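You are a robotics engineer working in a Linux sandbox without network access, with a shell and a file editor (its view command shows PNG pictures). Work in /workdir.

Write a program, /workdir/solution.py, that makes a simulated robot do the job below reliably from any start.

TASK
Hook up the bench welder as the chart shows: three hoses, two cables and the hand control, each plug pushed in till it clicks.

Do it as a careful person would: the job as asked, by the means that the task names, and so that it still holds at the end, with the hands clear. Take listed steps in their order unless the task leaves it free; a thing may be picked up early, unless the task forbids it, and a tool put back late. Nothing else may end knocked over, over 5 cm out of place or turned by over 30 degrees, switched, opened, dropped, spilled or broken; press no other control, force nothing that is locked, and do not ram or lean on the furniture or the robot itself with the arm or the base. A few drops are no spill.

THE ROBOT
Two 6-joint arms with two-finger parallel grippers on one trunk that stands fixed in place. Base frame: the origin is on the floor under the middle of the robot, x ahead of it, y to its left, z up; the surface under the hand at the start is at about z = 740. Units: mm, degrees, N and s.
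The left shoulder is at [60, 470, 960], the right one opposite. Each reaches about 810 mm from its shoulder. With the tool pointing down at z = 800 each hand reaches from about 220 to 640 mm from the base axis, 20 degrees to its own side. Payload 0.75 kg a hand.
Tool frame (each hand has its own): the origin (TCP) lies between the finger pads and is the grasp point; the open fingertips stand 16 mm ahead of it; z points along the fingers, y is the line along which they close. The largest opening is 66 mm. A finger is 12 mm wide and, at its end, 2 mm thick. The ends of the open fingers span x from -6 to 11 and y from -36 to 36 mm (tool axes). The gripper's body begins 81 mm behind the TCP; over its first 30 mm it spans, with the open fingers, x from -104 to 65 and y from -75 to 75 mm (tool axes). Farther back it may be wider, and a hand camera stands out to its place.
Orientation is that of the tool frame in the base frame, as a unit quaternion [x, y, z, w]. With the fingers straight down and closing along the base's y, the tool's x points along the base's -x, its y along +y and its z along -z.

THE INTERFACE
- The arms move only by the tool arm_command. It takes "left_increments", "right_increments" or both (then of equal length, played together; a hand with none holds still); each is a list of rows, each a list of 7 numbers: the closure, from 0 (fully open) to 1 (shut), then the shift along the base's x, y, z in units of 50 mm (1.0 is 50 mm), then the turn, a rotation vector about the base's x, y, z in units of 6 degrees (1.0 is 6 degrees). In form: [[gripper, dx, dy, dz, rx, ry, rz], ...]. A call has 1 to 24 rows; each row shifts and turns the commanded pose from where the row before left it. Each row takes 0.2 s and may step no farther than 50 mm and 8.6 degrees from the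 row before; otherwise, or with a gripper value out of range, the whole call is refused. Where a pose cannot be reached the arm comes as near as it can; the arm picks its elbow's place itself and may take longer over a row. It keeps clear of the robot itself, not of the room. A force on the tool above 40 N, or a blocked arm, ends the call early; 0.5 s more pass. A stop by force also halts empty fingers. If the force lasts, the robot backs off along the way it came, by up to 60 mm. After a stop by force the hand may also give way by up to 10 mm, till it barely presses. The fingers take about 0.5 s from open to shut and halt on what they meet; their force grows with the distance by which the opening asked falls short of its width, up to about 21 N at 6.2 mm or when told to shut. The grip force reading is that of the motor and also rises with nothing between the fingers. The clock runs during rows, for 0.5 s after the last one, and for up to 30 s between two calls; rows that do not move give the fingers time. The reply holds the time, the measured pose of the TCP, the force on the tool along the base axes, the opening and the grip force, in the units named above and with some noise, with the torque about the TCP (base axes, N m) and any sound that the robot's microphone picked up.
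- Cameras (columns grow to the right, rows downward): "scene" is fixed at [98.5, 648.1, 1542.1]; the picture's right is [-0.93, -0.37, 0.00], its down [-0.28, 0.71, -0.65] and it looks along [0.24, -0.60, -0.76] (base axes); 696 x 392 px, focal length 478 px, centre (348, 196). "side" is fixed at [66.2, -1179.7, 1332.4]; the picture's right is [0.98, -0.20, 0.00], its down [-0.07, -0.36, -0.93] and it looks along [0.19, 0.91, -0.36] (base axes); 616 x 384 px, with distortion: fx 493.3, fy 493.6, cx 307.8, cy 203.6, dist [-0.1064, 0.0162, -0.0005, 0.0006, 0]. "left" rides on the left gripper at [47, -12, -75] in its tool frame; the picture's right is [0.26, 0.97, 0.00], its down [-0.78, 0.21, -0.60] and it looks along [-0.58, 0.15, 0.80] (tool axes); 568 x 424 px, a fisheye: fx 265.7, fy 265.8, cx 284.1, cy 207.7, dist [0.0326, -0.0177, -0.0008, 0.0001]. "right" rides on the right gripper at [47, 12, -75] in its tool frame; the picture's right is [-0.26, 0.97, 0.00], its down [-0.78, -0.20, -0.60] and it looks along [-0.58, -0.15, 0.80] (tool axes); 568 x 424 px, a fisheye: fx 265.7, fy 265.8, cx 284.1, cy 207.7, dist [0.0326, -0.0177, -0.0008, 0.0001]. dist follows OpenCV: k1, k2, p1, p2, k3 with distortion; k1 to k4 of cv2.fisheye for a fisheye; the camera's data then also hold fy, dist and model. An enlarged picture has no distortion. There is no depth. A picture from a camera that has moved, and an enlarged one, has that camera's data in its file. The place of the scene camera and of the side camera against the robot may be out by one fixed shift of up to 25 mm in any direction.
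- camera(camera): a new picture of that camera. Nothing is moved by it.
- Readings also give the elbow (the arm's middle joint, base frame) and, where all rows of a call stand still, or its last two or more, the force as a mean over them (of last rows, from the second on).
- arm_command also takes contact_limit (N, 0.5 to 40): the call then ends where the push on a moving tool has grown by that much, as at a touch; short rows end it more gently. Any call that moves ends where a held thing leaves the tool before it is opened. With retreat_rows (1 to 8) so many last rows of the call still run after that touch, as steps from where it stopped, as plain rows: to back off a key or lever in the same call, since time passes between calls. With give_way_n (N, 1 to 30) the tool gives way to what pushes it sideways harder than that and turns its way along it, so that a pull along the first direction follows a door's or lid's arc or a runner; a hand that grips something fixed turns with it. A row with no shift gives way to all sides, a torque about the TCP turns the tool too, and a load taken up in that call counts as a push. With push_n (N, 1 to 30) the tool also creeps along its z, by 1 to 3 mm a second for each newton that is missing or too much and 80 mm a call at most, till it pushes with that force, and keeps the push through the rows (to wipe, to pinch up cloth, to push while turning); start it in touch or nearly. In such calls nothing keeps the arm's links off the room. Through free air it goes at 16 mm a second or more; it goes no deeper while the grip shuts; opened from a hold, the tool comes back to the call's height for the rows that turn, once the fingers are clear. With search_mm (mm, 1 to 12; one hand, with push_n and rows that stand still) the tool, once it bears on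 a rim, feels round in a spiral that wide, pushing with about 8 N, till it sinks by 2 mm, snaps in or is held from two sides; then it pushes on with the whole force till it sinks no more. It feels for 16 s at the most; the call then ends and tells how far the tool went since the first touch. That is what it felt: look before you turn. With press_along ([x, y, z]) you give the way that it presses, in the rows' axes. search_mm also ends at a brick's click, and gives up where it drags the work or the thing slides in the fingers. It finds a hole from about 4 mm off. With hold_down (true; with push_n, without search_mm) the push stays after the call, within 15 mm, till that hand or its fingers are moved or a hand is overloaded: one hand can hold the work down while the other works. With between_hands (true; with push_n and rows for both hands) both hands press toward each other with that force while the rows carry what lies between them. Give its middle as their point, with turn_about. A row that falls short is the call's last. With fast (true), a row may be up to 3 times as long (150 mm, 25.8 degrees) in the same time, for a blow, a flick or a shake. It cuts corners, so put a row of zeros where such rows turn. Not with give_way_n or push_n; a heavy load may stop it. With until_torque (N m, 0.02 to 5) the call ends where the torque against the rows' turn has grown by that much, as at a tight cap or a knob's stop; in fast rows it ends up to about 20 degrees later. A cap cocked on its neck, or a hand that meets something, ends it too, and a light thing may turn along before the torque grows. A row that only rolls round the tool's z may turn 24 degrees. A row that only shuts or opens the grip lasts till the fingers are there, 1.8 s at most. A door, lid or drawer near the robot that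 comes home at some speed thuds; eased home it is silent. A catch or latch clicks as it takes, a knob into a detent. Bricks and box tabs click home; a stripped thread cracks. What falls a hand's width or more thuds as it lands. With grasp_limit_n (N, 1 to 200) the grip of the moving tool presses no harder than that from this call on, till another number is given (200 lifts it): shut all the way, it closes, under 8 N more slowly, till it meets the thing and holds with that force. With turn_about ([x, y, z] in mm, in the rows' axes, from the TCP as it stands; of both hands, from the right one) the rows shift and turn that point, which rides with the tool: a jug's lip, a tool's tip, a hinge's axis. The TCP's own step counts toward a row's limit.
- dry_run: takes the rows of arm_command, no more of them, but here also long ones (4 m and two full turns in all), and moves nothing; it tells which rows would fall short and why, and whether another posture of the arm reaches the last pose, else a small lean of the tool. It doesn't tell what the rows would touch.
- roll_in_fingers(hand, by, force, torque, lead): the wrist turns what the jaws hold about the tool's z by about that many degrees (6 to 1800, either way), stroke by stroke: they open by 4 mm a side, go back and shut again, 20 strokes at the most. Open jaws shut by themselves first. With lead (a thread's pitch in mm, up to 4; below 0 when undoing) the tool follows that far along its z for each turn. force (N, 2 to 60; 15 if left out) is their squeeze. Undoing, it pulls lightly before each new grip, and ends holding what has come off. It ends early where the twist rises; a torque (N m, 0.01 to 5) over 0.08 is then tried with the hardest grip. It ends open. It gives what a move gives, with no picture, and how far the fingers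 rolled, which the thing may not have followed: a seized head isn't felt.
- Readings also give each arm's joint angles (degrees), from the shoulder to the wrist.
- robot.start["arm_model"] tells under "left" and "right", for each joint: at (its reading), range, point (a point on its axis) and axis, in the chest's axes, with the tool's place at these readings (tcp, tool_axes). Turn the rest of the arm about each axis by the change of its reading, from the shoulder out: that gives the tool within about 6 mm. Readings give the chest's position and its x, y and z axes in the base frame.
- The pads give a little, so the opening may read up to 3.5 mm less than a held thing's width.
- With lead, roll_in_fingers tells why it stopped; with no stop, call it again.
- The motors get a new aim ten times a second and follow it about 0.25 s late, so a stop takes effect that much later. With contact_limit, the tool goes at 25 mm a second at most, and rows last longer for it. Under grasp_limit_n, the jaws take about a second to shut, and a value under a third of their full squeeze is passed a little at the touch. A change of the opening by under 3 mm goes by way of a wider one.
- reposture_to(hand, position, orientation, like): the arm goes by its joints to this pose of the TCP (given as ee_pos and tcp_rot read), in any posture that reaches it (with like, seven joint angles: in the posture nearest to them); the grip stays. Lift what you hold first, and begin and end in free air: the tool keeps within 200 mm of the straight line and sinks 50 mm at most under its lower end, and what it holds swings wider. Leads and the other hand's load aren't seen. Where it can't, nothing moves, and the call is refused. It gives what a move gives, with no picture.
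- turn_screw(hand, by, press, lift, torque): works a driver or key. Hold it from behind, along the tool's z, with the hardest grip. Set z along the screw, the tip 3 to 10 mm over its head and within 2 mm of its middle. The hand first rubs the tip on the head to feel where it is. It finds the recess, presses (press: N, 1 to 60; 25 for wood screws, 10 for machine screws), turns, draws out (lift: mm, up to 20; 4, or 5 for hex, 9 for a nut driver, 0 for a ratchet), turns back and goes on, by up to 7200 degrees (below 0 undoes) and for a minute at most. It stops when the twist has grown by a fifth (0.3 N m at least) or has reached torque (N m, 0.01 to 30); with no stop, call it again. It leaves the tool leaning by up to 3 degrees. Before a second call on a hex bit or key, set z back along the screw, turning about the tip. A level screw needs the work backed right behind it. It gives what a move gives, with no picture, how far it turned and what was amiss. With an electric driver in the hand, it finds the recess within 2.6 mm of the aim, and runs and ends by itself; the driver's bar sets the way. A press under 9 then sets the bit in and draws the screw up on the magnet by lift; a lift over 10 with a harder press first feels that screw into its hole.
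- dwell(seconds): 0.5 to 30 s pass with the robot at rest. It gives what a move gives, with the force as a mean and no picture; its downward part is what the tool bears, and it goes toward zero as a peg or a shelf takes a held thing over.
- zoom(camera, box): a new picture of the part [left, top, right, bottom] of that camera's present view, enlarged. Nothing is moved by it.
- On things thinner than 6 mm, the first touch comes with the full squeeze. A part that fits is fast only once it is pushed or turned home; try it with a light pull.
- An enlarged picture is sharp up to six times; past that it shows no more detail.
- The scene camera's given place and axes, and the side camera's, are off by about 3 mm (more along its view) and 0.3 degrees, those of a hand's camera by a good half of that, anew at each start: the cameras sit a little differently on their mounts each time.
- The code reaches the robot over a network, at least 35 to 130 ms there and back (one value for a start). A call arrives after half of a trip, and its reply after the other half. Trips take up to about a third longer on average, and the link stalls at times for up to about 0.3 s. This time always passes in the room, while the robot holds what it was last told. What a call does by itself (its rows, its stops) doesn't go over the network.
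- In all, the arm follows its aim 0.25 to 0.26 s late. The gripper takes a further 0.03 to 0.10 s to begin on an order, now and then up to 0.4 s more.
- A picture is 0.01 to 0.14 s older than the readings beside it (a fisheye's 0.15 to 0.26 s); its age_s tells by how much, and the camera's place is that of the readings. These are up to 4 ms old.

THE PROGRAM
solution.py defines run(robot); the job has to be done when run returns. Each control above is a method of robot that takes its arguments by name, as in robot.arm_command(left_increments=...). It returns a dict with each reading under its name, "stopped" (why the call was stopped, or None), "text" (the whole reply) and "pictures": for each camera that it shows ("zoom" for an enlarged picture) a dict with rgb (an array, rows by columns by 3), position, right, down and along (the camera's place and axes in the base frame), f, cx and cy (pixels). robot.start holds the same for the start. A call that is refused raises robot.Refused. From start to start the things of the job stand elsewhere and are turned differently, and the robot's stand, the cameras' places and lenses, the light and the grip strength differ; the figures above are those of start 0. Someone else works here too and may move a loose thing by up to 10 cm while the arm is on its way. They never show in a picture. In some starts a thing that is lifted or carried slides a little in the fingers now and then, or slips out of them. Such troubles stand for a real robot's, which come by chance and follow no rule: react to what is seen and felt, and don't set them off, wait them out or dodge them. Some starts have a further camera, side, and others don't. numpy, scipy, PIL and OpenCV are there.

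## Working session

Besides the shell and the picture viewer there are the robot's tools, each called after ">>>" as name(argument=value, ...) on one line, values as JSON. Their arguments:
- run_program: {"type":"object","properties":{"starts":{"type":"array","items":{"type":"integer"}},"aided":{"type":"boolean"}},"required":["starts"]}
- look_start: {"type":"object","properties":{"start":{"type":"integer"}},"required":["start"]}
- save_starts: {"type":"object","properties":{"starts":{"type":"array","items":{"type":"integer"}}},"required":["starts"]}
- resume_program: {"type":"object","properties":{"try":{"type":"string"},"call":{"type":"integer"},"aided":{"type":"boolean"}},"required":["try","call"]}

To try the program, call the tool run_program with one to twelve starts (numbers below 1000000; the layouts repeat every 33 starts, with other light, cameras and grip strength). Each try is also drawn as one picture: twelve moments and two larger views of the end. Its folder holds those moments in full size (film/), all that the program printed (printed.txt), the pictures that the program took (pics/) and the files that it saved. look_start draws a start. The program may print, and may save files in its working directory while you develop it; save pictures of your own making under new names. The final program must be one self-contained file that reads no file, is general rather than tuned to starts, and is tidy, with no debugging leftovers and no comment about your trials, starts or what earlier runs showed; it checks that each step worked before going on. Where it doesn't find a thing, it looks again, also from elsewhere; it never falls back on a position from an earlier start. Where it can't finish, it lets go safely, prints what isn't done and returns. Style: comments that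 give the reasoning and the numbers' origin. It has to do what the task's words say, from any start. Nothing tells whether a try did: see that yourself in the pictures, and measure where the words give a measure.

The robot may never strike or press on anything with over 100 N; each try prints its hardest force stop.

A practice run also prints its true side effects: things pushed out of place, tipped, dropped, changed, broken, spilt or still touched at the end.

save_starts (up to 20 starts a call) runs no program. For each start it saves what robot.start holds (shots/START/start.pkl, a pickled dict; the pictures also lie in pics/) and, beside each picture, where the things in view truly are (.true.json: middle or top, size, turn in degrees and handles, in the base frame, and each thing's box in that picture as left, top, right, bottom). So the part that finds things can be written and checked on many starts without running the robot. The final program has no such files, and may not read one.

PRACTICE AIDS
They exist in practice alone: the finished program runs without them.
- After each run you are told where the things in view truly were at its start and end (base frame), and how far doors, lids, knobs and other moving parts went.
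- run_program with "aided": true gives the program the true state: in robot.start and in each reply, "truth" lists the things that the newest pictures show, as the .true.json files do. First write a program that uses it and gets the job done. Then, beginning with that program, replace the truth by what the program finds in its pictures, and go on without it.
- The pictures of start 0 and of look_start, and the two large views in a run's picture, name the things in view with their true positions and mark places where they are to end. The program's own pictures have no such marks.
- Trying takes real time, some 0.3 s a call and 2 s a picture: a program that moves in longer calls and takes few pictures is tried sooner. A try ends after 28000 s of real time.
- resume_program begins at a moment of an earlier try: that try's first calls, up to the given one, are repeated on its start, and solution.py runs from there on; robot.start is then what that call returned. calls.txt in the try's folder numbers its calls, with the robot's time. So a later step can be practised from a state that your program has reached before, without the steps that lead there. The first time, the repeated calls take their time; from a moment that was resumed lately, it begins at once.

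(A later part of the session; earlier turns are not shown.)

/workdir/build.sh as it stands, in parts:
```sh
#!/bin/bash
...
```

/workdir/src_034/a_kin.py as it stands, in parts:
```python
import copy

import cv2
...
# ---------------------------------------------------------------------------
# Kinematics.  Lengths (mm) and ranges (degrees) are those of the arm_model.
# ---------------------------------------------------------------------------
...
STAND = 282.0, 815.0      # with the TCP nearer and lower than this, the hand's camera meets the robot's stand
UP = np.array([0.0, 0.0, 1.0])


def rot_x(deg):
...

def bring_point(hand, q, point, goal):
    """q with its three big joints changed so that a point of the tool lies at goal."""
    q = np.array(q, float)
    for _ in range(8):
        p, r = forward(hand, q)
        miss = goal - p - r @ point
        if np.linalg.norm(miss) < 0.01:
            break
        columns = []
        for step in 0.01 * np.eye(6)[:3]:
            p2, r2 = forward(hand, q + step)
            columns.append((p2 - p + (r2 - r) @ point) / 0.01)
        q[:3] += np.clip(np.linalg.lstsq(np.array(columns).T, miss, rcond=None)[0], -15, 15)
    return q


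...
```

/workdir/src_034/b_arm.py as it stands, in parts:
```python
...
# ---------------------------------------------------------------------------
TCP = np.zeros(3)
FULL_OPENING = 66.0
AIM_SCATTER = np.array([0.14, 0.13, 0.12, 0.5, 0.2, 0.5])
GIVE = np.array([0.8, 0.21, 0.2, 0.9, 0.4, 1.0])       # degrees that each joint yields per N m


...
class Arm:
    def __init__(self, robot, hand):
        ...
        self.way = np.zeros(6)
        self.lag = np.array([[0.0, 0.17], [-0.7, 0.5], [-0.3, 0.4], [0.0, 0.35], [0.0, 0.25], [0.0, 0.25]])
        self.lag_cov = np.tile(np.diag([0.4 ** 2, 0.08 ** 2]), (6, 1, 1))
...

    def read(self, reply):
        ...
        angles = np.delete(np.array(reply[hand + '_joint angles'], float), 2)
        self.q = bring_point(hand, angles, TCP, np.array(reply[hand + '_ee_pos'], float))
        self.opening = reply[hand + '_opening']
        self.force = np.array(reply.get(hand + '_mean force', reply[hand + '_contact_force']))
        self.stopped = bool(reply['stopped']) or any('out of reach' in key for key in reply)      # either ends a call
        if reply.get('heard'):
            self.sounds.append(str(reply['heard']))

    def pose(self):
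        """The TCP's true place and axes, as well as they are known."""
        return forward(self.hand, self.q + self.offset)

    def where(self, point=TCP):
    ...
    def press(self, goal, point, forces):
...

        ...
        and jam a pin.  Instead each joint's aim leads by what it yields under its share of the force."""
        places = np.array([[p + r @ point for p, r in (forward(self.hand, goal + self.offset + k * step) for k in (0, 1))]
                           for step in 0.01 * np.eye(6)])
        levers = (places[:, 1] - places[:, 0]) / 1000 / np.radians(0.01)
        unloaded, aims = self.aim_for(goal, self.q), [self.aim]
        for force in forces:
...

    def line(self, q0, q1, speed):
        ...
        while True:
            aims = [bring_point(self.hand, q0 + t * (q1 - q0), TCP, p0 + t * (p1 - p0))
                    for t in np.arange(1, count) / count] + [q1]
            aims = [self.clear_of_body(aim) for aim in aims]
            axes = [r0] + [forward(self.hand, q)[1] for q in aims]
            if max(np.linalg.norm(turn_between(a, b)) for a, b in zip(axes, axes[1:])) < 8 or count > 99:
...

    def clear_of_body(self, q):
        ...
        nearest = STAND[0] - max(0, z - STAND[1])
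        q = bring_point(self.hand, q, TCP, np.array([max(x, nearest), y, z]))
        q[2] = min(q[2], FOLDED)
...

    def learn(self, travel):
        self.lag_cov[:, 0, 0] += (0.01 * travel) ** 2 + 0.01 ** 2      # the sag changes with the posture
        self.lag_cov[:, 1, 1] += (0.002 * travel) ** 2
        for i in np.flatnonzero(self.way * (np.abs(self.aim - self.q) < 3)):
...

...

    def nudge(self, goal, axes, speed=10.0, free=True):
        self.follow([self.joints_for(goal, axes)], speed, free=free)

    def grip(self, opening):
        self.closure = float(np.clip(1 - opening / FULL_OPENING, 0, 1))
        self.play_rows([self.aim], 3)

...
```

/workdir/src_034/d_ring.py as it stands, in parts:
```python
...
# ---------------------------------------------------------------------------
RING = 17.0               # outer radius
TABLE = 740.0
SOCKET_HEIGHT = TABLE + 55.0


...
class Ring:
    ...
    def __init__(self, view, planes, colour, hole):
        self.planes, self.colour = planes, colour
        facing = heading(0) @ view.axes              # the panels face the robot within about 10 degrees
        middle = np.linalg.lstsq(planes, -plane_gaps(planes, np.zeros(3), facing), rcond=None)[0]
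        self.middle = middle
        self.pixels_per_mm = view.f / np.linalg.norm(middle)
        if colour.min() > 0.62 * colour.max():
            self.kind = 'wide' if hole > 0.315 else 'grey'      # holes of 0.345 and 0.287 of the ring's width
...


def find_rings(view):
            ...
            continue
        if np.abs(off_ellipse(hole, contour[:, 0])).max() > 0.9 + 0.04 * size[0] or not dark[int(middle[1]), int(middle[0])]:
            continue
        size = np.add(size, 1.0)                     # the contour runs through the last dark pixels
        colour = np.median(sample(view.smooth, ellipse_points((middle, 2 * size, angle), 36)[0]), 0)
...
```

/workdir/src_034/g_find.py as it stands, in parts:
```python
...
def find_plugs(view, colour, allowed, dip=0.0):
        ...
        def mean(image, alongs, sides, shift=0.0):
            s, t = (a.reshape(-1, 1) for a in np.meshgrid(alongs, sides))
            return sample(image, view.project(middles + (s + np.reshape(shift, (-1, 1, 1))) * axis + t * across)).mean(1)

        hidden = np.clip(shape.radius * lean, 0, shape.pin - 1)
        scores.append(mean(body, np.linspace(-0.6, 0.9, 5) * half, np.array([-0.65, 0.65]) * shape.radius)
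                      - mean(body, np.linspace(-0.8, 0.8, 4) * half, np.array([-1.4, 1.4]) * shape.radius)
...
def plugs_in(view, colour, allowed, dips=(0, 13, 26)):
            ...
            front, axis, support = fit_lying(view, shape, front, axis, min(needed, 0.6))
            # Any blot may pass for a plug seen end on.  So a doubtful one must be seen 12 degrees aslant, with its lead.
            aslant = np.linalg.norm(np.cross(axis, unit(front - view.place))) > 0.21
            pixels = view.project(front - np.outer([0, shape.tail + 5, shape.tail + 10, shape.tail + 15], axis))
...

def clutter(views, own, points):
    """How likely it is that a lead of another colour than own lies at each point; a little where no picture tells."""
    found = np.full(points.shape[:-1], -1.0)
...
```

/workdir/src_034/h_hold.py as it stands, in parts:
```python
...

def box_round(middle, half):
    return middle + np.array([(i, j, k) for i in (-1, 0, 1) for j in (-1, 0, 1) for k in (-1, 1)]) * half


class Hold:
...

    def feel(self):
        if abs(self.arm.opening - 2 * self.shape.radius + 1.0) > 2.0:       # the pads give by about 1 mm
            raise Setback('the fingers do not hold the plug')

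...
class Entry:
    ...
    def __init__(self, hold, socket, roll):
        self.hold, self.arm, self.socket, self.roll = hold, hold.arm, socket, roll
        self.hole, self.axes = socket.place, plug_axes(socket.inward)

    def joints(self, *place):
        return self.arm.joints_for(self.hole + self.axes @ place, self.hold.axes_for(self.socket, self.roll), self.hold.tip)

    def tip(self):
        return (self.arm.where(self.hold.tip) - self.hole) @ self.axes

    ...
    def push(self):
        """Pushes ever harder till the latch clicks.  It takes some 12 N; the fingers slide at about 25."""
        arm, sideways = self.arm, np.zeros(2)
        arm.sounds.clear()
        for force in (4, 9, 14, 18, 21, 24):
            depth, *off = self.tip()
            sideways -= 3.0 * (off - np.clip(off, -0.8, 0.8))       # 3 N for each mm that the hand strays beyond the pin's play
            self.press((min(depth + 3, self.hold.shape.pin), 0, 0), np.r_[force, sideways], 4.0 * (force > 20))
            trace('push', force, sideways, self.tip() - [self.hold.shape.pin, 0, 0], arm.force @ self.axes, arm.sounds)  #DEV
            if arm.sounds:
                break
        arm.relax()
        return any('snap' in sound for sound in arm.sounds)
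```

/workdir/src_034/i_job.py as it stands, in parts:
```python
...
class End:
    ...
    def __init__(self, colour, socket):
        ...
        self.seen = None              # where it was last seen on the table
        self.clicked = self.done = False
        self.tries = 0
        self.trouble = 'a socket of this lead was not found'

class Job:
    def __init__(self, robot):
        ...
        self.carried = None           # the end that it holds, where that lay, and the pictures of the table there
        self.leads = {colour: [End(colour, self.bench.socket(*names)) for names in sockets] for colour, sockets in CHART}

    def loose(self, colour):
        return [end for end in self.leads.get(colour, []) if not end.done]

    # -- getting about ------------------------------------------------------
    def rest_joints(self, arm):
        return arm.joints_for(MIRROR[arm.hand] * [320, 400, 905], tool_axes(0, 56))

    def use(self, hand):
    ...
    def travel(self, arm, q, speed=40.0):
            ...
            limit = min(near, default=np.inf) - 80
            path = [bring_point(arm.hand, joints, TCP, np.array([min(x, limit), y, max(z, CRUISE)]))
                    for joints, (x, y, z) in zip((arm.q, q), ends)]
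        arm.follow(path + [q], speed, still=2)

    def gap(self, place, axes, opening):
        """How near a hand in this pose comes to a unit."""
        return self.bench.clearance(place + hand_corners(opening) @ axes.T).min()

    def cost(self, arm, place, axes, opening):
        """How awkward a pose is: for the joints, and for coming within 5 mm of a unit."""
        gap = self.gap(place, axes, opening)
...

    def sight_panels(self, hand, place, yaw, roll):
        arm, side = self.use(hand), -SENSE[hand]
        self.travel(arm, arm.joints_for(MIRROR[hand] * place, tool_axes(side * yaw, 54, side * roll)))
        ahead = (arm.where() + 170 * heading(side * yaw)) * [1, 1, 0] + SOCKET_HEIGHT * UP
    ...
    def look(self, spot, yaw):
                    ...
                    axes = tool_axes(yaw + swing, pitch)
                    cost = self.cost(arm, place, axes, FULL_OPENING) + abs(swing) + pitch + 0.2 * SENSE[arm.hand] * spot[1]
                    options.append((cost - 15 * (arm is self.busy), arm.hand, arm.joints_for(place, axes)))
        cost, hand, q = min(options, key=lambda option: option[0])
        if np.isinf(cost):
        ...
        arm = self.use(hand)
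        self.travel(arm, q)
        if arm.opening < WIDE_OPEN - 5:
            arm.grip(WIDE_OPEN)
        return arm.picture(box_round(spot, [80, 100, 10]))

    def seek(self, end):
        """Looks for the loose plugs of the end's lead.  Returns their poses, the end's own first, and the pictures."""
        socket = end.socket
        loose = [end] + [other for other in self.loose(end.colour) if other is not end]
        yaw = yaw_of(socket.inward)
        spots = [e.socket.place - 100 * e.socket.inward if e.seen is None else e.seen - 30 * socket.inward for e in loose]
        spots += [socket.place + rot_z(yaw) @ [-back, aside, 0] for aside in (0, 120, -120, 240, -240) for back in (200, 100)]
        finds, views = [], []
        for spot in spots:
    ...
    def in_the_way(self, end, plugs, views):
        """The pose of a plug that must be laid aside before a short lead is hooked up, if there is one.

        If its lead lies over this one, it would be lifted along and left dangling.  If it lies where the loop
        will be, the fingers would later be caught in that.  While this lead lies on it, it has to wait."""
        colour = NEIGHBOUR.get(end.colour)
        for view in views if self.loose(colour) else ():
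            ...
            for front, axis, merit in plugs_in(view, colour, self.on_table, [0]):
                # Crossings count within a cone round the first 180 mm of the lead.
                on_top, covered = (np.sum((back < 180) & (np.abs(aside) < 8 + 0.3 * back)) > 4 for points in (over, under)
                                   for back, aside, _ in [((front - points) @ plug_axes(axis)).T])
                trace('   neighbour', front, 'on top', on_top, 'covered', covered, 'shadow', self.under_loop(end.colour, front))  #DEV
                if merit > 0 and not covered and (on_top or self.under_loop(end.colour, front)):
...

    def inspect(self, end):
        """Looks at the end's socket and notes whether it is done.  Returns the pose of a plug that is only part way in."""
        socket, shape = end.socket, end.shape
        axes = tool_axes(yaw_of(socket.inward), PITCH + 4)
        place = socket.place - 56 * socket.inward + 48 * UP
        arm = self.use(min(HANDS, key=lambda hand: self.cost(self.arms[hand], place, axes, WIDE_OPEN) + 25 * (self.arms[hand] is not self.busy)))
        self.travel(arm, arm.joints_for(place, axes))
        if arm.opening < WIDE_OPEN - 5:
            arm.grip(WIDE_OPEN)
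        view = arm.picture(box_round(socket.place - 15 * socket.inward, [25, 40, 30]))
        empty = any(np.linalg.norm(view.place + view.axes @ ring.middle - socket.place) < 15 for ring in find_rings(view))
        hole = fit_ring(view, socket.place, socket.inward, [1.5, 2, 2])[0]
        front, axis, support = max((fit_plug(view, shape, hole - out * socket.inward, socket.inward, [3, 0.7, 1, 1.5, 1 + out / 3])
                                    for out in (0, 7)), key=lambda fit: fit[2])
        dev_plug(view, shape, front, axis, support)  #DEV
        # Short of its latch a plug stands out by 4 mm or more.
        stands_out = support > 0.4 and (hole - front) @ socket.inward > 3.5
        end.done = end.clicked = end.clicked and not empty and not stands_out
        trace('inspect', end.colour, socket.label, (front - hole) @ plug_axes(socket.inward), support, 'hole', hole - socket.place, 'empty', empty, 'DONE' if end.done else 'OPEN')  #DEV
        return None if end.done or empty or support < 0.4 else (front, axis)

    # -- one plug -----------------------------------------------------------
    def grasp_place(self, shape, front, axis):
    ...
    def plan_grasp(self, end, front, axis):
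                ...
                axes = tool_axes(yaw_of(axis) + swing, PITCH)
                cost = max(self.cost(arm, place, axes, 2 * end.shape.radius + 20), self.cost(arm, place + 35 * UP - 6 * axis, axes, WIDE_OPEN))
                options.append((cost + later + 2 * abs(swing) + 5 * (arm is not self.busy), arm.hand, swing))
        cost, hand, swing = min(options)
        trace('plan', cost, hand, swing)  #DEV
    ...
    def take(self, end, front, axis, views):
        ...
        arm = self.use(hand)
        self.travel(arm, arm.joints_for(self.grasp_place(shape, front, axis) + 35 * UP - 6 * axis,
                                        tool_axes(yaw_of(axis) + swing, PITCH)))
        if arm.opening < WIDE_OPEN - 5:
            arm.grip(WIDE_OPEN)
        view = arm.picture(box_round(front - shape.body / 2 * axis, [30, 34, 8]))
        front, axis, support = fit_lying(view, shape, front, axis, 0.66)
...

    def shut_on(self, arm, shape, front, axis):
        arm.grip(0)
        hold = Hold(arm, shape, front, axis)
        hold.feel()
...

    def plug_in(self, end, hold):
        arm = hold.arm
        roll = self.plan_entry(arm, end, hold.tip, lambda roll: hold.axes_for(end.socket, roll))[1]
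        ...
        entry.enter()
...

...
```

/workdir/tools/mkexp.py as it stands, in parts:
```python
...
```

View /workdir/v/a.png

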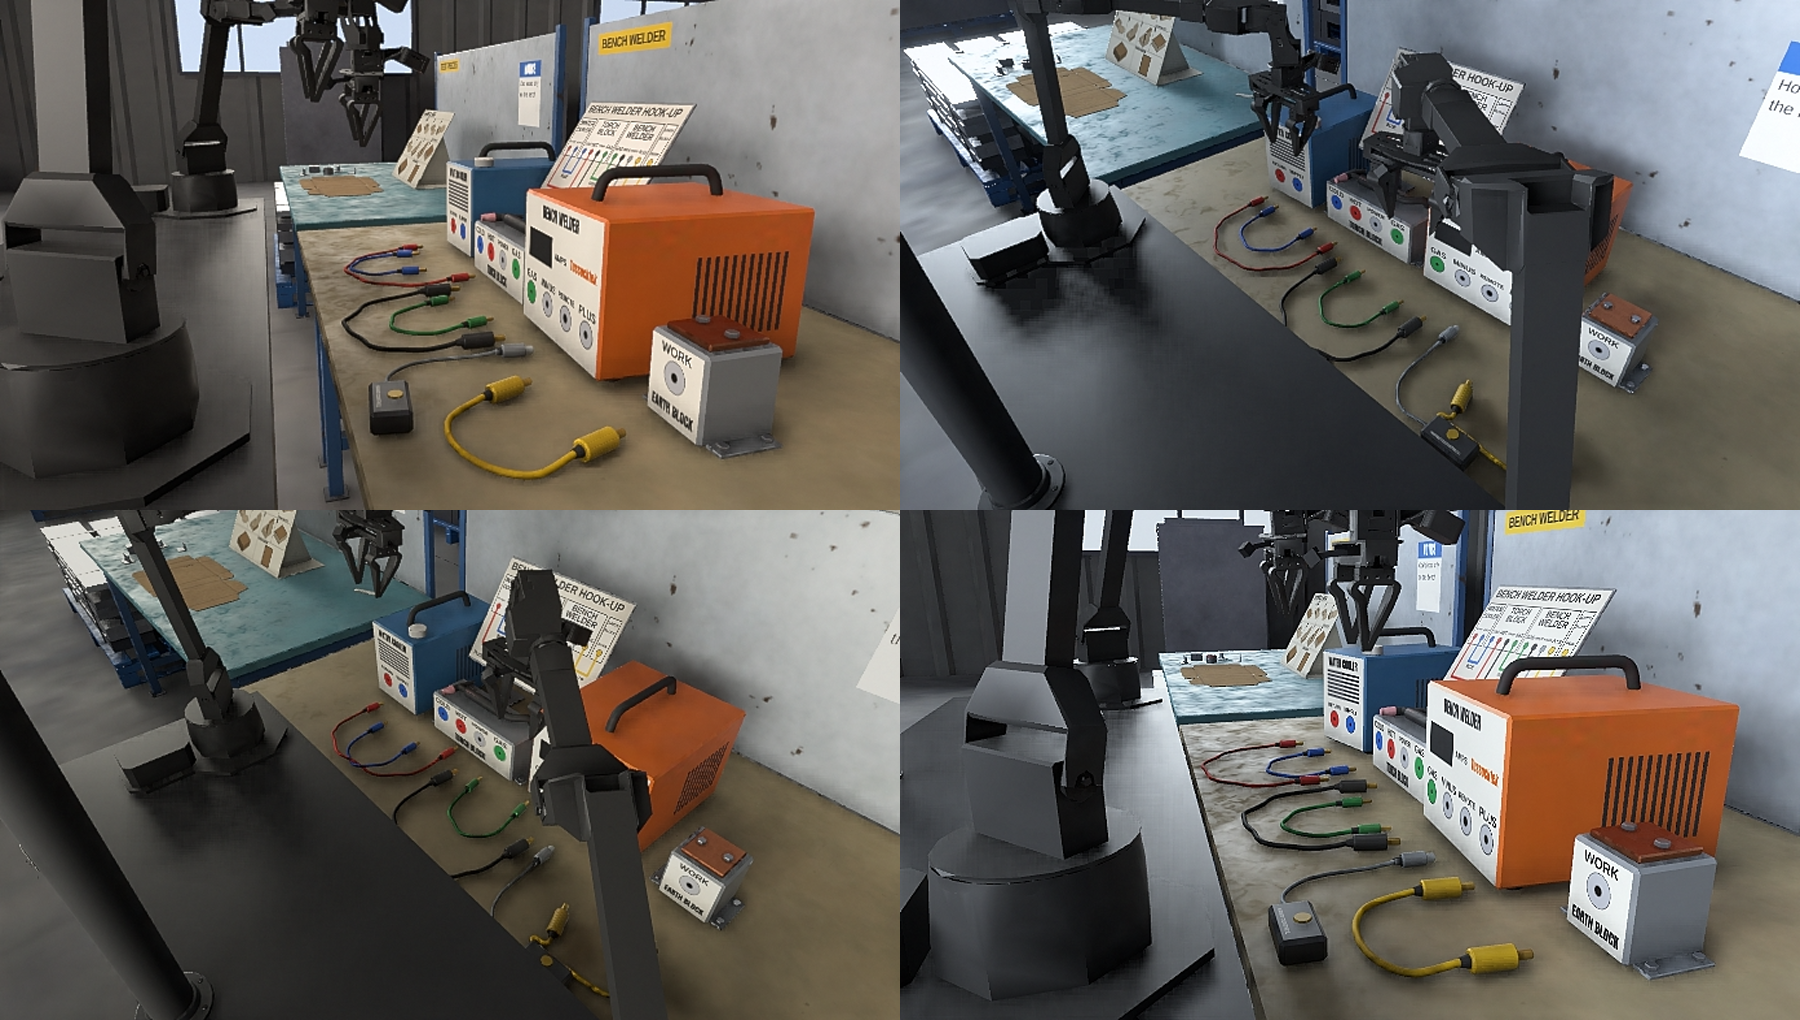

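```bash
cd /workdir; cat > /tmp/patch1.py <<'E'
def sub(f, a, b):
    p = '/workdir/src/' + f; s = open(p).read()
    assert s.count(a) == 1, (f, s.count(a), a)
    open(p, 'w').write(s.replace(a, b))

sub('a_kin.py', 'import copy\n', '''"""Hooks up the bench welder as its chart shows: three hoses, two cables and the hand control.

1. Both hand cameras look along the four units.  The sockets' rings tell where these stand, and also by how much
   the arms' readings are out.
2. Each plug is found on the table by its colour and outline, and gripped from above and behind.
3. In front of its socket, plug and ring are measured in one picture.  The pin is set into the hole and pushed
   till the microphone hears the latch click.
4. Each socket is looked at after that, and all again at the end.  A plug that is not in is tried anew.

Lengths are in mm, angles in degrees and forces in N; places are in the base frame unless it says otherwise.
"""
import copy
''')
sub('a_kin.py', "# Kinematics.  Lengths (mm) and ranges (degrees) are those of the arm_model.", "# Kinematics.  The lengths and ranges are those of the robot's arm_model.")

# --- arm
sub('b_arm.py', "AIM_SCATTER = np.array([0.14, 0.13, 0.12, 0.5, 0.2, 0.5])\nGIVE = np.array([0.8, 0.21, 0.2, 0.9, 0.4, 1.0])       # degrees that each joint yields per N m\n",
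"AIM_SCATTER = np.array([0.14, 0.13, 0.12, 0.5, 0.2, 0.5])      # how unevenly each joint comes to rest\nGIVE = np.array([0.8, 0.21, 0.2, 0.9, 0.4, 1.0])               # degrees that each joint yields per N m\n")
sub('b_arm.py', "        self.lag = np.array([[0.0, 0.17]", "        # Sag and play to begin with: gravity loads the shoulder and the elbow, which also stick the most.\n        self.lag = np.array([[0.0, 0.17]")
sub('b_arm.py', """        self.force = np.array(reply.get(hand + '_mean force', reply[hand + '_contact_force']))
""", """        self.force = np.array(reply.get(hand + '_mean force', reply[hand + '_contact_force']))  #DEV
""")
sub('b_arm.py', """            self.sounds.append(str(reply['heard']))
""", """            self.sounds.append(str(reply['heard']))

    def heard(self, sound):
        \"\"\"How often a sound came while this arm was at work: a latch snaps as it takes and pops as it lets go.\"\"\"
        return sum(sound in heard for heard in self.sounds)
""")
sub('b_arm.py', """        places = np.array([[p + r @ point for p, r in (forward(self.hand, goal + self.offset + k * step) for k in (0, 1))]
                           for step in 0.01 * np.eye(6)])
        levers = (places[:, 1] - places[:, 0]) / 1000 / np.radians(0.01)
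""", """        levers = point_slopes(self.hand, goal + self.offset, point) / 1000 / np.radians(1)       # in m
""")
sub('a_kin.py', '''def bring_point(hand, q, point, goal):
    """q with its three big joints changed so that a point of the tool lies at goal."""
    q = np.array(q, float)
    for _ in range(8):
        p, r = forward(hand, q)
        miss = goal - p - r @ point
        if np.linalg.norm(miss) < 0.01:
            break
        columns = []
        for step in 0.01 * np.eye(6)[:3]:
            p2, r2 = forward(hand, q + step)
            columns.append((p2 - p + (r2 - r) @ point) / 0.01)
        q[:3] += np.clip(np.linalg.lstsq(np.array(columns).T, miss, rcond=None)[0], -15, 15)
    return q
''', '''def point_slopes(hand, q, point, joints=6):
    """How a point of the tool moves for each degree of each of the first so many joints."""
    p, r = forward(hand, q)
    poses = [forward(hand, q + step) for step in 0.01 * np.eye(6)[:joints]]
    return np.array([(p2 - p + (r2 - r) @ point) / 0.01 for p2, r2 in poses])


def bring_tcp(hand, q, goal):
    """q with its three big joints changed so that the TCP lies at goal."""
    q = np.array(q, float)
    for _ in range(8):
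        miss = goal - forward(hand, q)[0]
        if np.linalg.norm(miss) < 0.01:
            break
        q[:3] += np.clip(np.linalg.lstsq(point_slopes(hand, q, TCP, 3).T, miss, rcond=None)[0], -15, 15)
    return q
''')
sub('a_kin.py', "UP = np.array([0.0, 0.0, 1.0])\n", "UP = np.array([0.0, 0.0, 1.0])\nTCP = np.zeros(3)         # as a point of the tool\n")
sub('b_arm.py', "TCP = np.zeros(3)\n", "")
sub('b_arm.py', "bring_point(hand, angles, TCP, ", "bring_tcp(hand, angles, ")
sub('b_arm.py', """            aims = [bring_point(self.hand, q0 + t * (q1 - q0), TCP, p0 + t * (p1 - p0))
                    for t in np.arange(1, count) / count] + [q1]
            aims = [self.clear_of_body(aim) for aim in aims]
""", """            aims = [bring_tcp(self.hand, q0 + t * (q1 - q0), p0 + t * (p1 - p0)) for t in np.arange(1, count) / count]
            aims = [self.clear_of_body(aim) for aim in aims + [q1]]
            # A row may turn by 8.6 degrees at most.
""")
sub('b_arm.py', "bring_point(self.hand, q, TCP, np.array([max", "bring_tcp(self.hand, q, np.array([max")
sub('i_job.py', "bring_point(arm.hand, joints, TCP, np.array(", "bring_tcp(arm.hand, joints, np.array(")
sub('b_arm.py', """    def learn(self, travel):
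""", """    def learn(self, travel):
        \"\"\"Updates sag and play from where the joints came to rest, leaving out any that was held back.\"\"\"
""")
sub('b_arm.py', """    def nudge(self, goal, axes, speed=10.0, free=True):
""", """    def nudge(self, goal, axes, speed=10.0, free=True):
        \"\"\"Straight to a true pose of the TCP.\"\"\"
""")
sub('b_arm.py', """    def grip(self, opening):
""", """    def grip(self, opening):
        \"\"\"Opens or shuts the fingers; three rows and the call's pause give them the time.\"\"\"
""")

# --- rings
sub('d_ring.py', """        if np.abs(off_ellipse(hole, contour[:, 0])).max() > 0.9 + 0.04 * size[0] or not dark[int(middle[1]), int(middle[0])]:
            continue
""", """        ragged = np.abs(off_ellipse(hole, contour[:, 0])).max() > 0.9 + 0.04 * size[0]
        if ragged or not dark[int(middle[1]), int(middle[0])]:
            continue
""")
sub('d_ring.py', """        middle = np.linalg.lstsq(planes, -plane_gaps(planes, np.zeros(3), facing), rcond=None)[0]
        self.middle = middle
        self.pixels_per_mm = view.f / np.linalg.norm(middle)
""", """        self.middle = np.linalg.lstsq(planes, -plane_gaps(planes, np.zeros(3), facing), rcond=None)[0]
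        self.pixels_per_mm = view.f / np.linalg.norm(self.middle)
""")
sub('d_ring.py', "        self.planes, self.colour = planes, colour\n", "        self.planes = planes\n")
sub('d_ring.py', "RING = 17.0               # outer radius\nTABLE = 740.0\nSOCKET_HEIGHT = TABLE + 55.0\n",
 "RING = 17.0                       # outer radius, the same on every socket\nTABLE = 740.0                     # as the task gives it\nSOCKET_HEIGHT = TABLE + 55.0      # all four units have their sockets at one height\n")

# --- finding
sub('g_find.py', """            return sample(image, view.project(middles + (s + np.reshape(shift, (-1, 1, 1))) * axis + t * across)).mean(1)
""", """            points = middles + (s + np.reshape(shift, (-1, 1, 1))) * axis + t * across
            return sample(image, view.project(points)).mean(1)
""")
sub('g_find.py', """        hidden = np.clip(shape.radius * lean, 0, shape.pin - 1)
""", """        # The colour on the body and not beside it; the pin ahead, narrower than the body; the sleeve behind.
        hidden = np.clip(shape.radius * lean, 0, shape.pin - 1)
""")
sub('g_find.py', "            # Any blot may pass for a plug seen end on.  So a doubtful one must be seen 12 degrees aslant, with its lead.\n",
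 "            # Any blot may pass for a plug seen end on.  So a doubtful one must show its lead, 12 degrees aslant.\n")

# --- holding
sub('h_hold.py', """        return self.arm.joints_for(self.hole + self.axes @ place, self.hold.axes_for(self.socket, self.roll), self.hold.tip)
""", """        axes = self.hold.axes_for(self.socket, self.roll)
        return self.arm.joints_for(self.hole + self.axes @ place, axes, self.hold.tip)
""")
sub('h_hold.py', '''        arm, sideways = self.arm, np.zeros(2)
        arm.sounds.clear()
        for force in (4, 9, 14, 18, 21, 24):
            depth, *off = self.tip()
            sideways -= 3.0 * (off - np.clip(off, -0.8, 0.8))       # 3 N for each mm that the hand strays beyond the pin's play
            self.press((min(depth + 3, self.hold.shape.pin), 0, 0), np.r_[force, sideways], 4.0 * (force > 20))
            trace('push', force, sideways, self.tip() - [self.hold.shape.pin, 0, 0], arm.force @ self.axes, arm.sounds)  #DEV
            if arm.sounds:
                break
        arm.relax()
        return any('snap' in sound for sound in arm.sounds)
''', '''        arm, sideways = self.arm, np.zeros(2)
        snaps = arm.heard('snap')
        for force in (4, 9, 14, 18, 21, 24):
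            depth, *off = self.tip()
            # 3 N against each mm that the hand strays beyond the pin's play.
            sideways -= 3.0 * (off - np.clip(off, -0.8, 0.8))
            try:
                self.press((min(depth + 3, self.hold.shape.pin), 0, 0), np.r_[force, sideways], 4.0 * (force > 20))
            except Setback:
                if arm.heard('snap') == snaps:        # after the click, a stop only means that the plug is home
                    raise
            trace('push', force, sideways, self.tip() - [self.hold.shape.pin, 0, 0], arm.force @ self.axes)  #DEV
            if arm.heard('snap') > snaps:
                return
        raise Setback('the plug did not click')
''')
sub('h_hold.py', '''    def feel(self):
''', '''    def feel(self):
        """Checks by the opening that the plug's body is between the fingers."""
''')
sub('h_hold.py', '''def box_round(middle, half):
''', '''def box_round(middle, half):
    """Points round a box, for a picture to take in."""
''')

# --- job
sub('i_job.py', """        self.clicked = self.done = False
""", """        self.clicked = self.done = False
        self.pops = 0                 # how many latches had been heard to let go when it clicked
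""")
sub('i_job.py', """        self.leads = {colour: [End(colour, self.bench.socket(*names)) for names in sockets] for colour, sockets in CHART}

    def loose(self, colour):
        return [end for end in self.leads.get(colour, []) if not end.done]
""", """        self.leads = {colour: [End(colour, self.bench.socket(*names)) for names in sockets]
                      for colour, sockets in CHART}

    def loose(self, colour):
        return [end for end in self.leads.get(colour, []) if not end.done]

    def pops(self):
        return sum(arm.heard('pop') for arm in self.arms.values())
""")
sub('i_job.py', """        arm.follow(path + [q], speed, still=2)
""", """        arm.follow(path + [q], speed, still=2)

    def hover(self, arm, q):
        \"\"\"Travels to q for a picture, with the fingers open so that they hide little.\"\"\"
        self.travel(arm, q)
        if arm.opening < WIDE_OPEN - 5:
            arm.grip(WIDE_OPEN)
""")
sub('i_job.py', """                    cost = self.cost(arm, place, axes, FULL_OPENING) + abs(swing) + pitch + 0.2 * SENSE[arm.hand] * spot[1]
                    options.append((cost - 15 * (arm is self.busy), arm.hand, arm.joints_for(place, axes)))
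""", """                    # Best from straight behind and steeply, by the hand on that side or the one already at work.
                    cost = abs(swing) + pitch + 0.2 * SENSE[arm.hand] * spot[1] - 15 * (arm is self.busy)
                    cost += self.cost(arm, place, axes, FULL_OPENING)
                    options.append((cost, arm.hand, arm.joints_for(place, axes)))
""")
sub('i_job.py', """        self.travel(arm, q)
        if arm.opening < WIDE_OPEN - 5:
            arm.grip(WIDE_OPEN)
        return arm.picture(box_round(spot, [80, 100, 10]))
""", """        self.hover(arm, q)
        return arm.picture(box_round(spot, [80, 100, 10]))
""")
sub('i_job.py', """        spots = [e.socket.place - 100 * e.socket.inward if e.seen is None else e.seen - 30 * socket.inward for e in loose]
        spots += [socket.place + rot_z(yaw) @ [-back, aside, 0] for aside in (0, 120, -120, 240, -240) for back in (200, 100)]
""", """        # First where each was last seen, or before its socket; then ever farther to the sides.
        spots = [e.socket.place - 100 * e.socket.inward if e.seen is None else e.seen - 30 * socket.inward
                 for e in loose]
        spots += [socket.place + rot_z(yaw) @ [-back, aside, 0]
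                  for aside in (0, 120, -120, 240, -240) for back in (200, 100)]
""")
sub('i_job.py', '''        """The pose of a plug that must be laid aside before a short lead is hooked up, if there is one.

        If its lead lies over this one, it would be lifted along and left dangling.  If it lies where the loop
        will be, the fingers would later be caught in that.  While this lead lies on it, it has to wait."""
''', '''        """The pose of a long lead's plug that must be laid aside before a short lead is hooked up, or None.

        A long lead that lies over the short one would be lifted along and left dangling, and a plug under the
        short one's loop could not be gripped later.  But a lead that lies underneath can't be moved yet."""
''')
sub('i_job.py', """                # Crossings count within a cone round the first 180 mm of the lead.
                on_top, covered = (np.sum((back < 180) & (np.abs(aside) < 8 + 0.3 * back)) > 4 for points in (over, under)
                                   for back, aside, _ in [((front - points) @ plug_axes(axis)).T])
""", """                on_top, covered = on_lead(over, front, axis), on_lead(under, front, axis)
""")
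sub('g_find.py', '''def clutter(views, own, points):
''', '''def on_lead(points, front, axis):
    """Whether more than a few stray points lie in a cone round the first 180 mm of a plug's lead."""
    back, aside, _ = ((front - points) @ plug_axes(axis)).T
    return np.sum((back < 180) & (np.abs(aside) < 8 + 0.3 * back)) > 4


def clutter(views, own, points):
''')
s = open('/workdir/src/i_job.py').read()
a, b = s.index('    def inspect(self, end):'), s.index('    # -- one plug ---')
s = s[:a] + '''    def inspect(self, end):
        """Looks at the end's socket and notes whether it is done.  Returns the pose of a plug that is part way in."""
        socket, shape, inward = end.socket, end.shape, end.socket.inward
        place, axes = socket.place - 56 * inward + 48 * UP, tool_axes(yaw_of(inward), PITCH + 4)
        arm = min(self.arms.values(), key=lambda a: self.cost(a, place, axes, WIDE_OPEN) + 25 * (a is not self.busy))
        self.hover(self.use(arm.hand), arm.joints_for(place, axes))
        view = arm.picture(box_round(socket.place - 15 * inward, [25, 40, 30]))
        holes = [view.place + view.axes @ ring.middle for ring in find_rings(view)]
        empty = any(np.linalg.norm(hole - socket.place) < 15 for hole in holes)
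        hole = fit_ring(view, socket.place, inward, [1.5, 2, 2])[0]
        fits = [fit_plug(view, shape, hole - out * inward, inward, [3, 0.7, 1, 1.5, 1 + out / 3]) for out in (0, 7)]
        front, axis, support = max(fits, key=lambda fit: fit[2])
        dev_plug(view, shape, front, axis, support)  #DEV
        # Short of its latch a plug stands out by 4 mm or more.  But seen only 25 degrees off its axis, an error of
        # 2 mm across the picture makes 5 mm along it: so the limit is wider unless a latch was heard to let go.
        stands_out = support > 0.4 and (hole - front) @ inward > (3.5 if self.pops() > end.pops else 7.0)
        end.done = end.clicked = end.clicked and not empty and not stands_out
        trace('inspect', end.colour, socket.label, (front - hole) @ plug_axes(socket.inward), support, 'hole', hole - socket.place, 'empty', empty, 'DONE' if end.done else 'OPEN')  #DEV
        return None if end.done or empty or support < 0.4 else (front, axis)

''' + s[b:]
open('/workdir/src/i_job.py', 'w').write(s)
sub('i_job.py', """        socket = end.socket
        return min((max(self.cost(arm, socket.place + depth * socket.inward - axes_for(roll) @ tip, axes_for(roll), 2 * end.shape.radius)
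                        for depth in (-15, end.shape.pin - 3)) + 0.8 * abs(roll), roll) for roll in range(-30, 31, 6))
""", """        tips = [end.socket.place + depth * end.socket.inward for depth in (-15, end.shape.pin - 3)]
        options = []
        for roll in range(-30, 31, 6):
            axes = axes_for(roll)
            cost = max(self.cost(arm, place - axes @ tip, axes, 2 * end.shape.radius) for place in tips)
            options.append((cost + 0.8 * abs(roll), roll))
        return min(options)
""")
sub('i_job.py', """                cost = max(self.cost(arm, place, axes, 2 * end.shape.radius + 20), self.cost(arm, place + 35 * UP - 6 * axis, axes, WIDE_OPEN))
""", """                cost = max(self.cost(arm, place, axes, 2 * end.shape.radius + 20),
                           self.cost(arm, place + 35 * UP - 6 * axis, axes, WIDE_OPEN))
""")
sub('i_job.py', """        self.travel(arm, arm.joints_for(self.grasp_place(shape, front, axis) + 35 * UP - 6 * axis,
                                        tool_axes(yaw_of(axis) + swing, PITCH)))
        if arm.opening < WIDE_OPEN - 5:
            arm.grip(WIDE_OPEN)
""", """        self.hover(arm, arm.joints_for(self.grasp_place(shape, front, axis) + 35 * UP - 6 * axis,
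                                       tool_axes(yaw_of(axis) + swing, PITCH)))
""")
sub('i_job.py', """        end.clicked = entry.push()
        if not end.clicked:
            raise Setback('the plug did not click')
        self.let_go(arm)
""", """        entry.push()
        end.clicked, end.pops = True, self.pops()
        self.let_go(arm)
""")
sub('i_job.py', "        if self.carried and arm.opening > 3 and tried < 2:\n", "        if self.carried and not self.carried[0].clicked and arm.opening > 3 and tried < 2:\n")
sub('i_job.py', """    def plug_in(self, end, hold):
""", """    def plug_in(self, end, hold):
        \"\"\"Carries a held plug to its socket, pushes it home and lets go.\"\"\"
""")
sub('i_job.py', """    def shut_on(self, arm, shape, front, axis):
""", """    def shut_on(self, arm, shape, front, axis):
        \"\"\"Grips with the full squeeze, which the push will need.\"\"\"
""")
sub('i_job.py', """    def sight_panels(self, hand, place, yaw, roll):
""", """    def sight_panels(self, hand, place, yaw, roll):
        \"\"\"One view of the survey.\"\"\"
""")
E
python3 /tmp/patch1.py && ./build.sh final && awk 'length>120{print NR": "length": "$0}' solution.py; grep -n 'trace\|dev_\|DEV\|bring_point' solution.py; grep -n 'bring_point' tools/*.py xlib.py
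```

```text
1513 solution.py
tools/stiff.py:15:                q=bring_point(h,np.delete(r[h+'_joint angles'],2),TCP,np.array(r[h+'_ee_pos'])); aim=inverse(h,*cmd[h])
tools/stiff2.py:17:                q=bring_point(h,np.delete(r[h+'_joint angles'],2),TCP,np.array(r[h+'_ee_pos'])); aim=inverse(h,*cmd[h])
```

```bash
cd /workdir; cat > /tmp/patch2.py <<'E'
exec(open('/tmp/patch1.py').read().split("sub('a_kin.py', 'import copy")[0])
sub('h_hold.py', """        self.hole, self.axes = socket.place, plug_axes(socket.inward)

""", """        self.hole, self.axes = socket.place, plug_axes(socket.inward)
        self.snaps = self.arm.heard('snap')

    def clicked(self):
        return self.arm.heard('snap') > self.snaps

""")
sub('h_hold.py', """        arm, sideways = self.arm, np.zeros(2)
        snaps = arm.heard('snap')
""", """        sideways = np.zeros(2)
""")
sub('h_hold.py', "                if arm.heard('snap') == snaps:        # after the click", "                if not self.clicked():        # after the click")
sub('h_hold.py', "arm.force @ self.axes)  #DEV\n            if arm.heard('snap') > snaps:", "self.arm.force @ self.axes)  #DEV\n            if self.clicked():")
E
python3 /tmp/patch2.py && ./build.sh final && python3 - <<'E'
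import ast,re,collections,builtins
src=open('/workdir/solution.py').read(); t=ast.parse(src)
words=collections.Counter(re.findall(r'[A-Za-z_]\w*',src))
names=set()
for n in ast.walk(t):
    if isinstance(n,(ast.FunctionDef,ast.ClassDef)): names.add(n.name)
    if isinstance(n,ast.Name) and isinstance(n.ctx,ast.Store): names.add(n.id)
    if isinstance(n,ast.Attribute) and isinstance(n.ctx,ast.Store): names.add(n.attr)
loads={n.id for n in ast.walk(t) if isinstance(n,ast.Name) and isinstance(n.ctx,ast.Load)}|{n.attr for n in ast.walk(t) if isinstance(n,ast.Attribute) and isinstance(n.ctx,ast.Load)}
print('never loaded',sorted(names-loads))
top={n.name for n in t.body if isinstance(n,(ast.FunctionDef,ast.ClassDef))}|{x.id for n in t.body if isinstance(n,ast.Assign) for x in ast.walk(n) if isinstance(x,ast.Name) and isinstance(x.ctx,ast.Store)}|{'np','cv2','copy','Rotation'}|set(dir(builtins))
def funcs(b):
    for n in b:
        if isinstance(n,ast.FunctionDef): yield n
        if isinstance(n,ast.ClassDef): yield from funcs(n.body)
for f in funcs(t.body):
    st={x.id for x in ast.walk(f) if isinstance(x,ast.Name) and isinstance(x.ctx,ast.Store)}|{a.arg for x in ast.walk(f) if isinstance(x,ast.arguments) for a in x.args+([x.vararg] if x.vararg else [])}|{x.name for x in ast.walk(f) if isinstance(x,(ast.FunctionDef,ast.ExceptHandler)) and x is not f and x.name}
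    ld={x.id for x in ast.walk(f) if isinstance(x,ast.Name) and isinstance(x.ctx,ast.Load)}
    if st-ld-{'_'}: print(f.name,'unused',st-ld-{'_'})
    if ld-st-top: print(f.name,'UNDEFINED',ld-st-top)
E
grep -n -i 'trial\|start \|earlier\|run \|practice' solution.py | cut -c1-140
```

```text
1516 solution.py
never loaded ['_', '__init__', '__str__']
rest_joints unused {'self'}
grasp_place unused {'self'}
shut_on unused {'self'}
235:        """The command that brings the joints from start to goal."""
324:SCATTER = np.vstack([np.zeros(5), np.random.default_rng(0).normal(size=(1200, 5))])     # trial changes of a pose
491:        trials = [(middle, s * k, angle) for s in squeezed for k in np.geomspace(2.4, 6.2, 28)]
492:        pixels, normals = (np.array(a) for a in zip(*(ellipse_points(e, 24) for e in trials)))
493:        ellipse = trials[rim_steps(view, pixels, normals, 0.8 * colour.max()).mean(1).argmax()]
523:        trials = change + share * spread * SCATTER[:, :3]
524:        steps = rim_steps(view, view.project((middle + trials @ axes)[:, None] + RING * spokes), normals, level)
525:        change = trials[np.argmax(steps.mean(1) - 0.001 * ((trials / spread) ** 2).sum(1))]
769:    # First a scatter of trial poses that narrows round the best, on edges that get sharper with it.
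772:        trials = change + share * spread * SCATTER
774:        contrast = view.contrast(drawn(view, points, *moved(front, axis, trials, pivot)), normals, blur)
775:        change = trials[np.argmax(np.minimum(contrast, 0.3).mean(1) - 0.001 * ((trials / spread) ** 2).sum(1))]
799:        start = moved(front, axis, [along, 0, abs(tilt) / 3, 0, tilt], -shape.body / 2)
1390:        """Lays the held plug down, pointing at the panels, where it and the start of its lead find bare table."""
```

```bash
cd /workdir; sed -i 's/trials/guesses/g; s/# trial changes of a pose/# changes of a pose to try/; s/scatter of trial poses/scatter of poses/' src/[a-w]_*.py; ./build.sh final; awk 'length>120{print NR": "length": "$0}' solution.py; ./build.sh
```

```text
1516 solution.py
1611 solution.py
```

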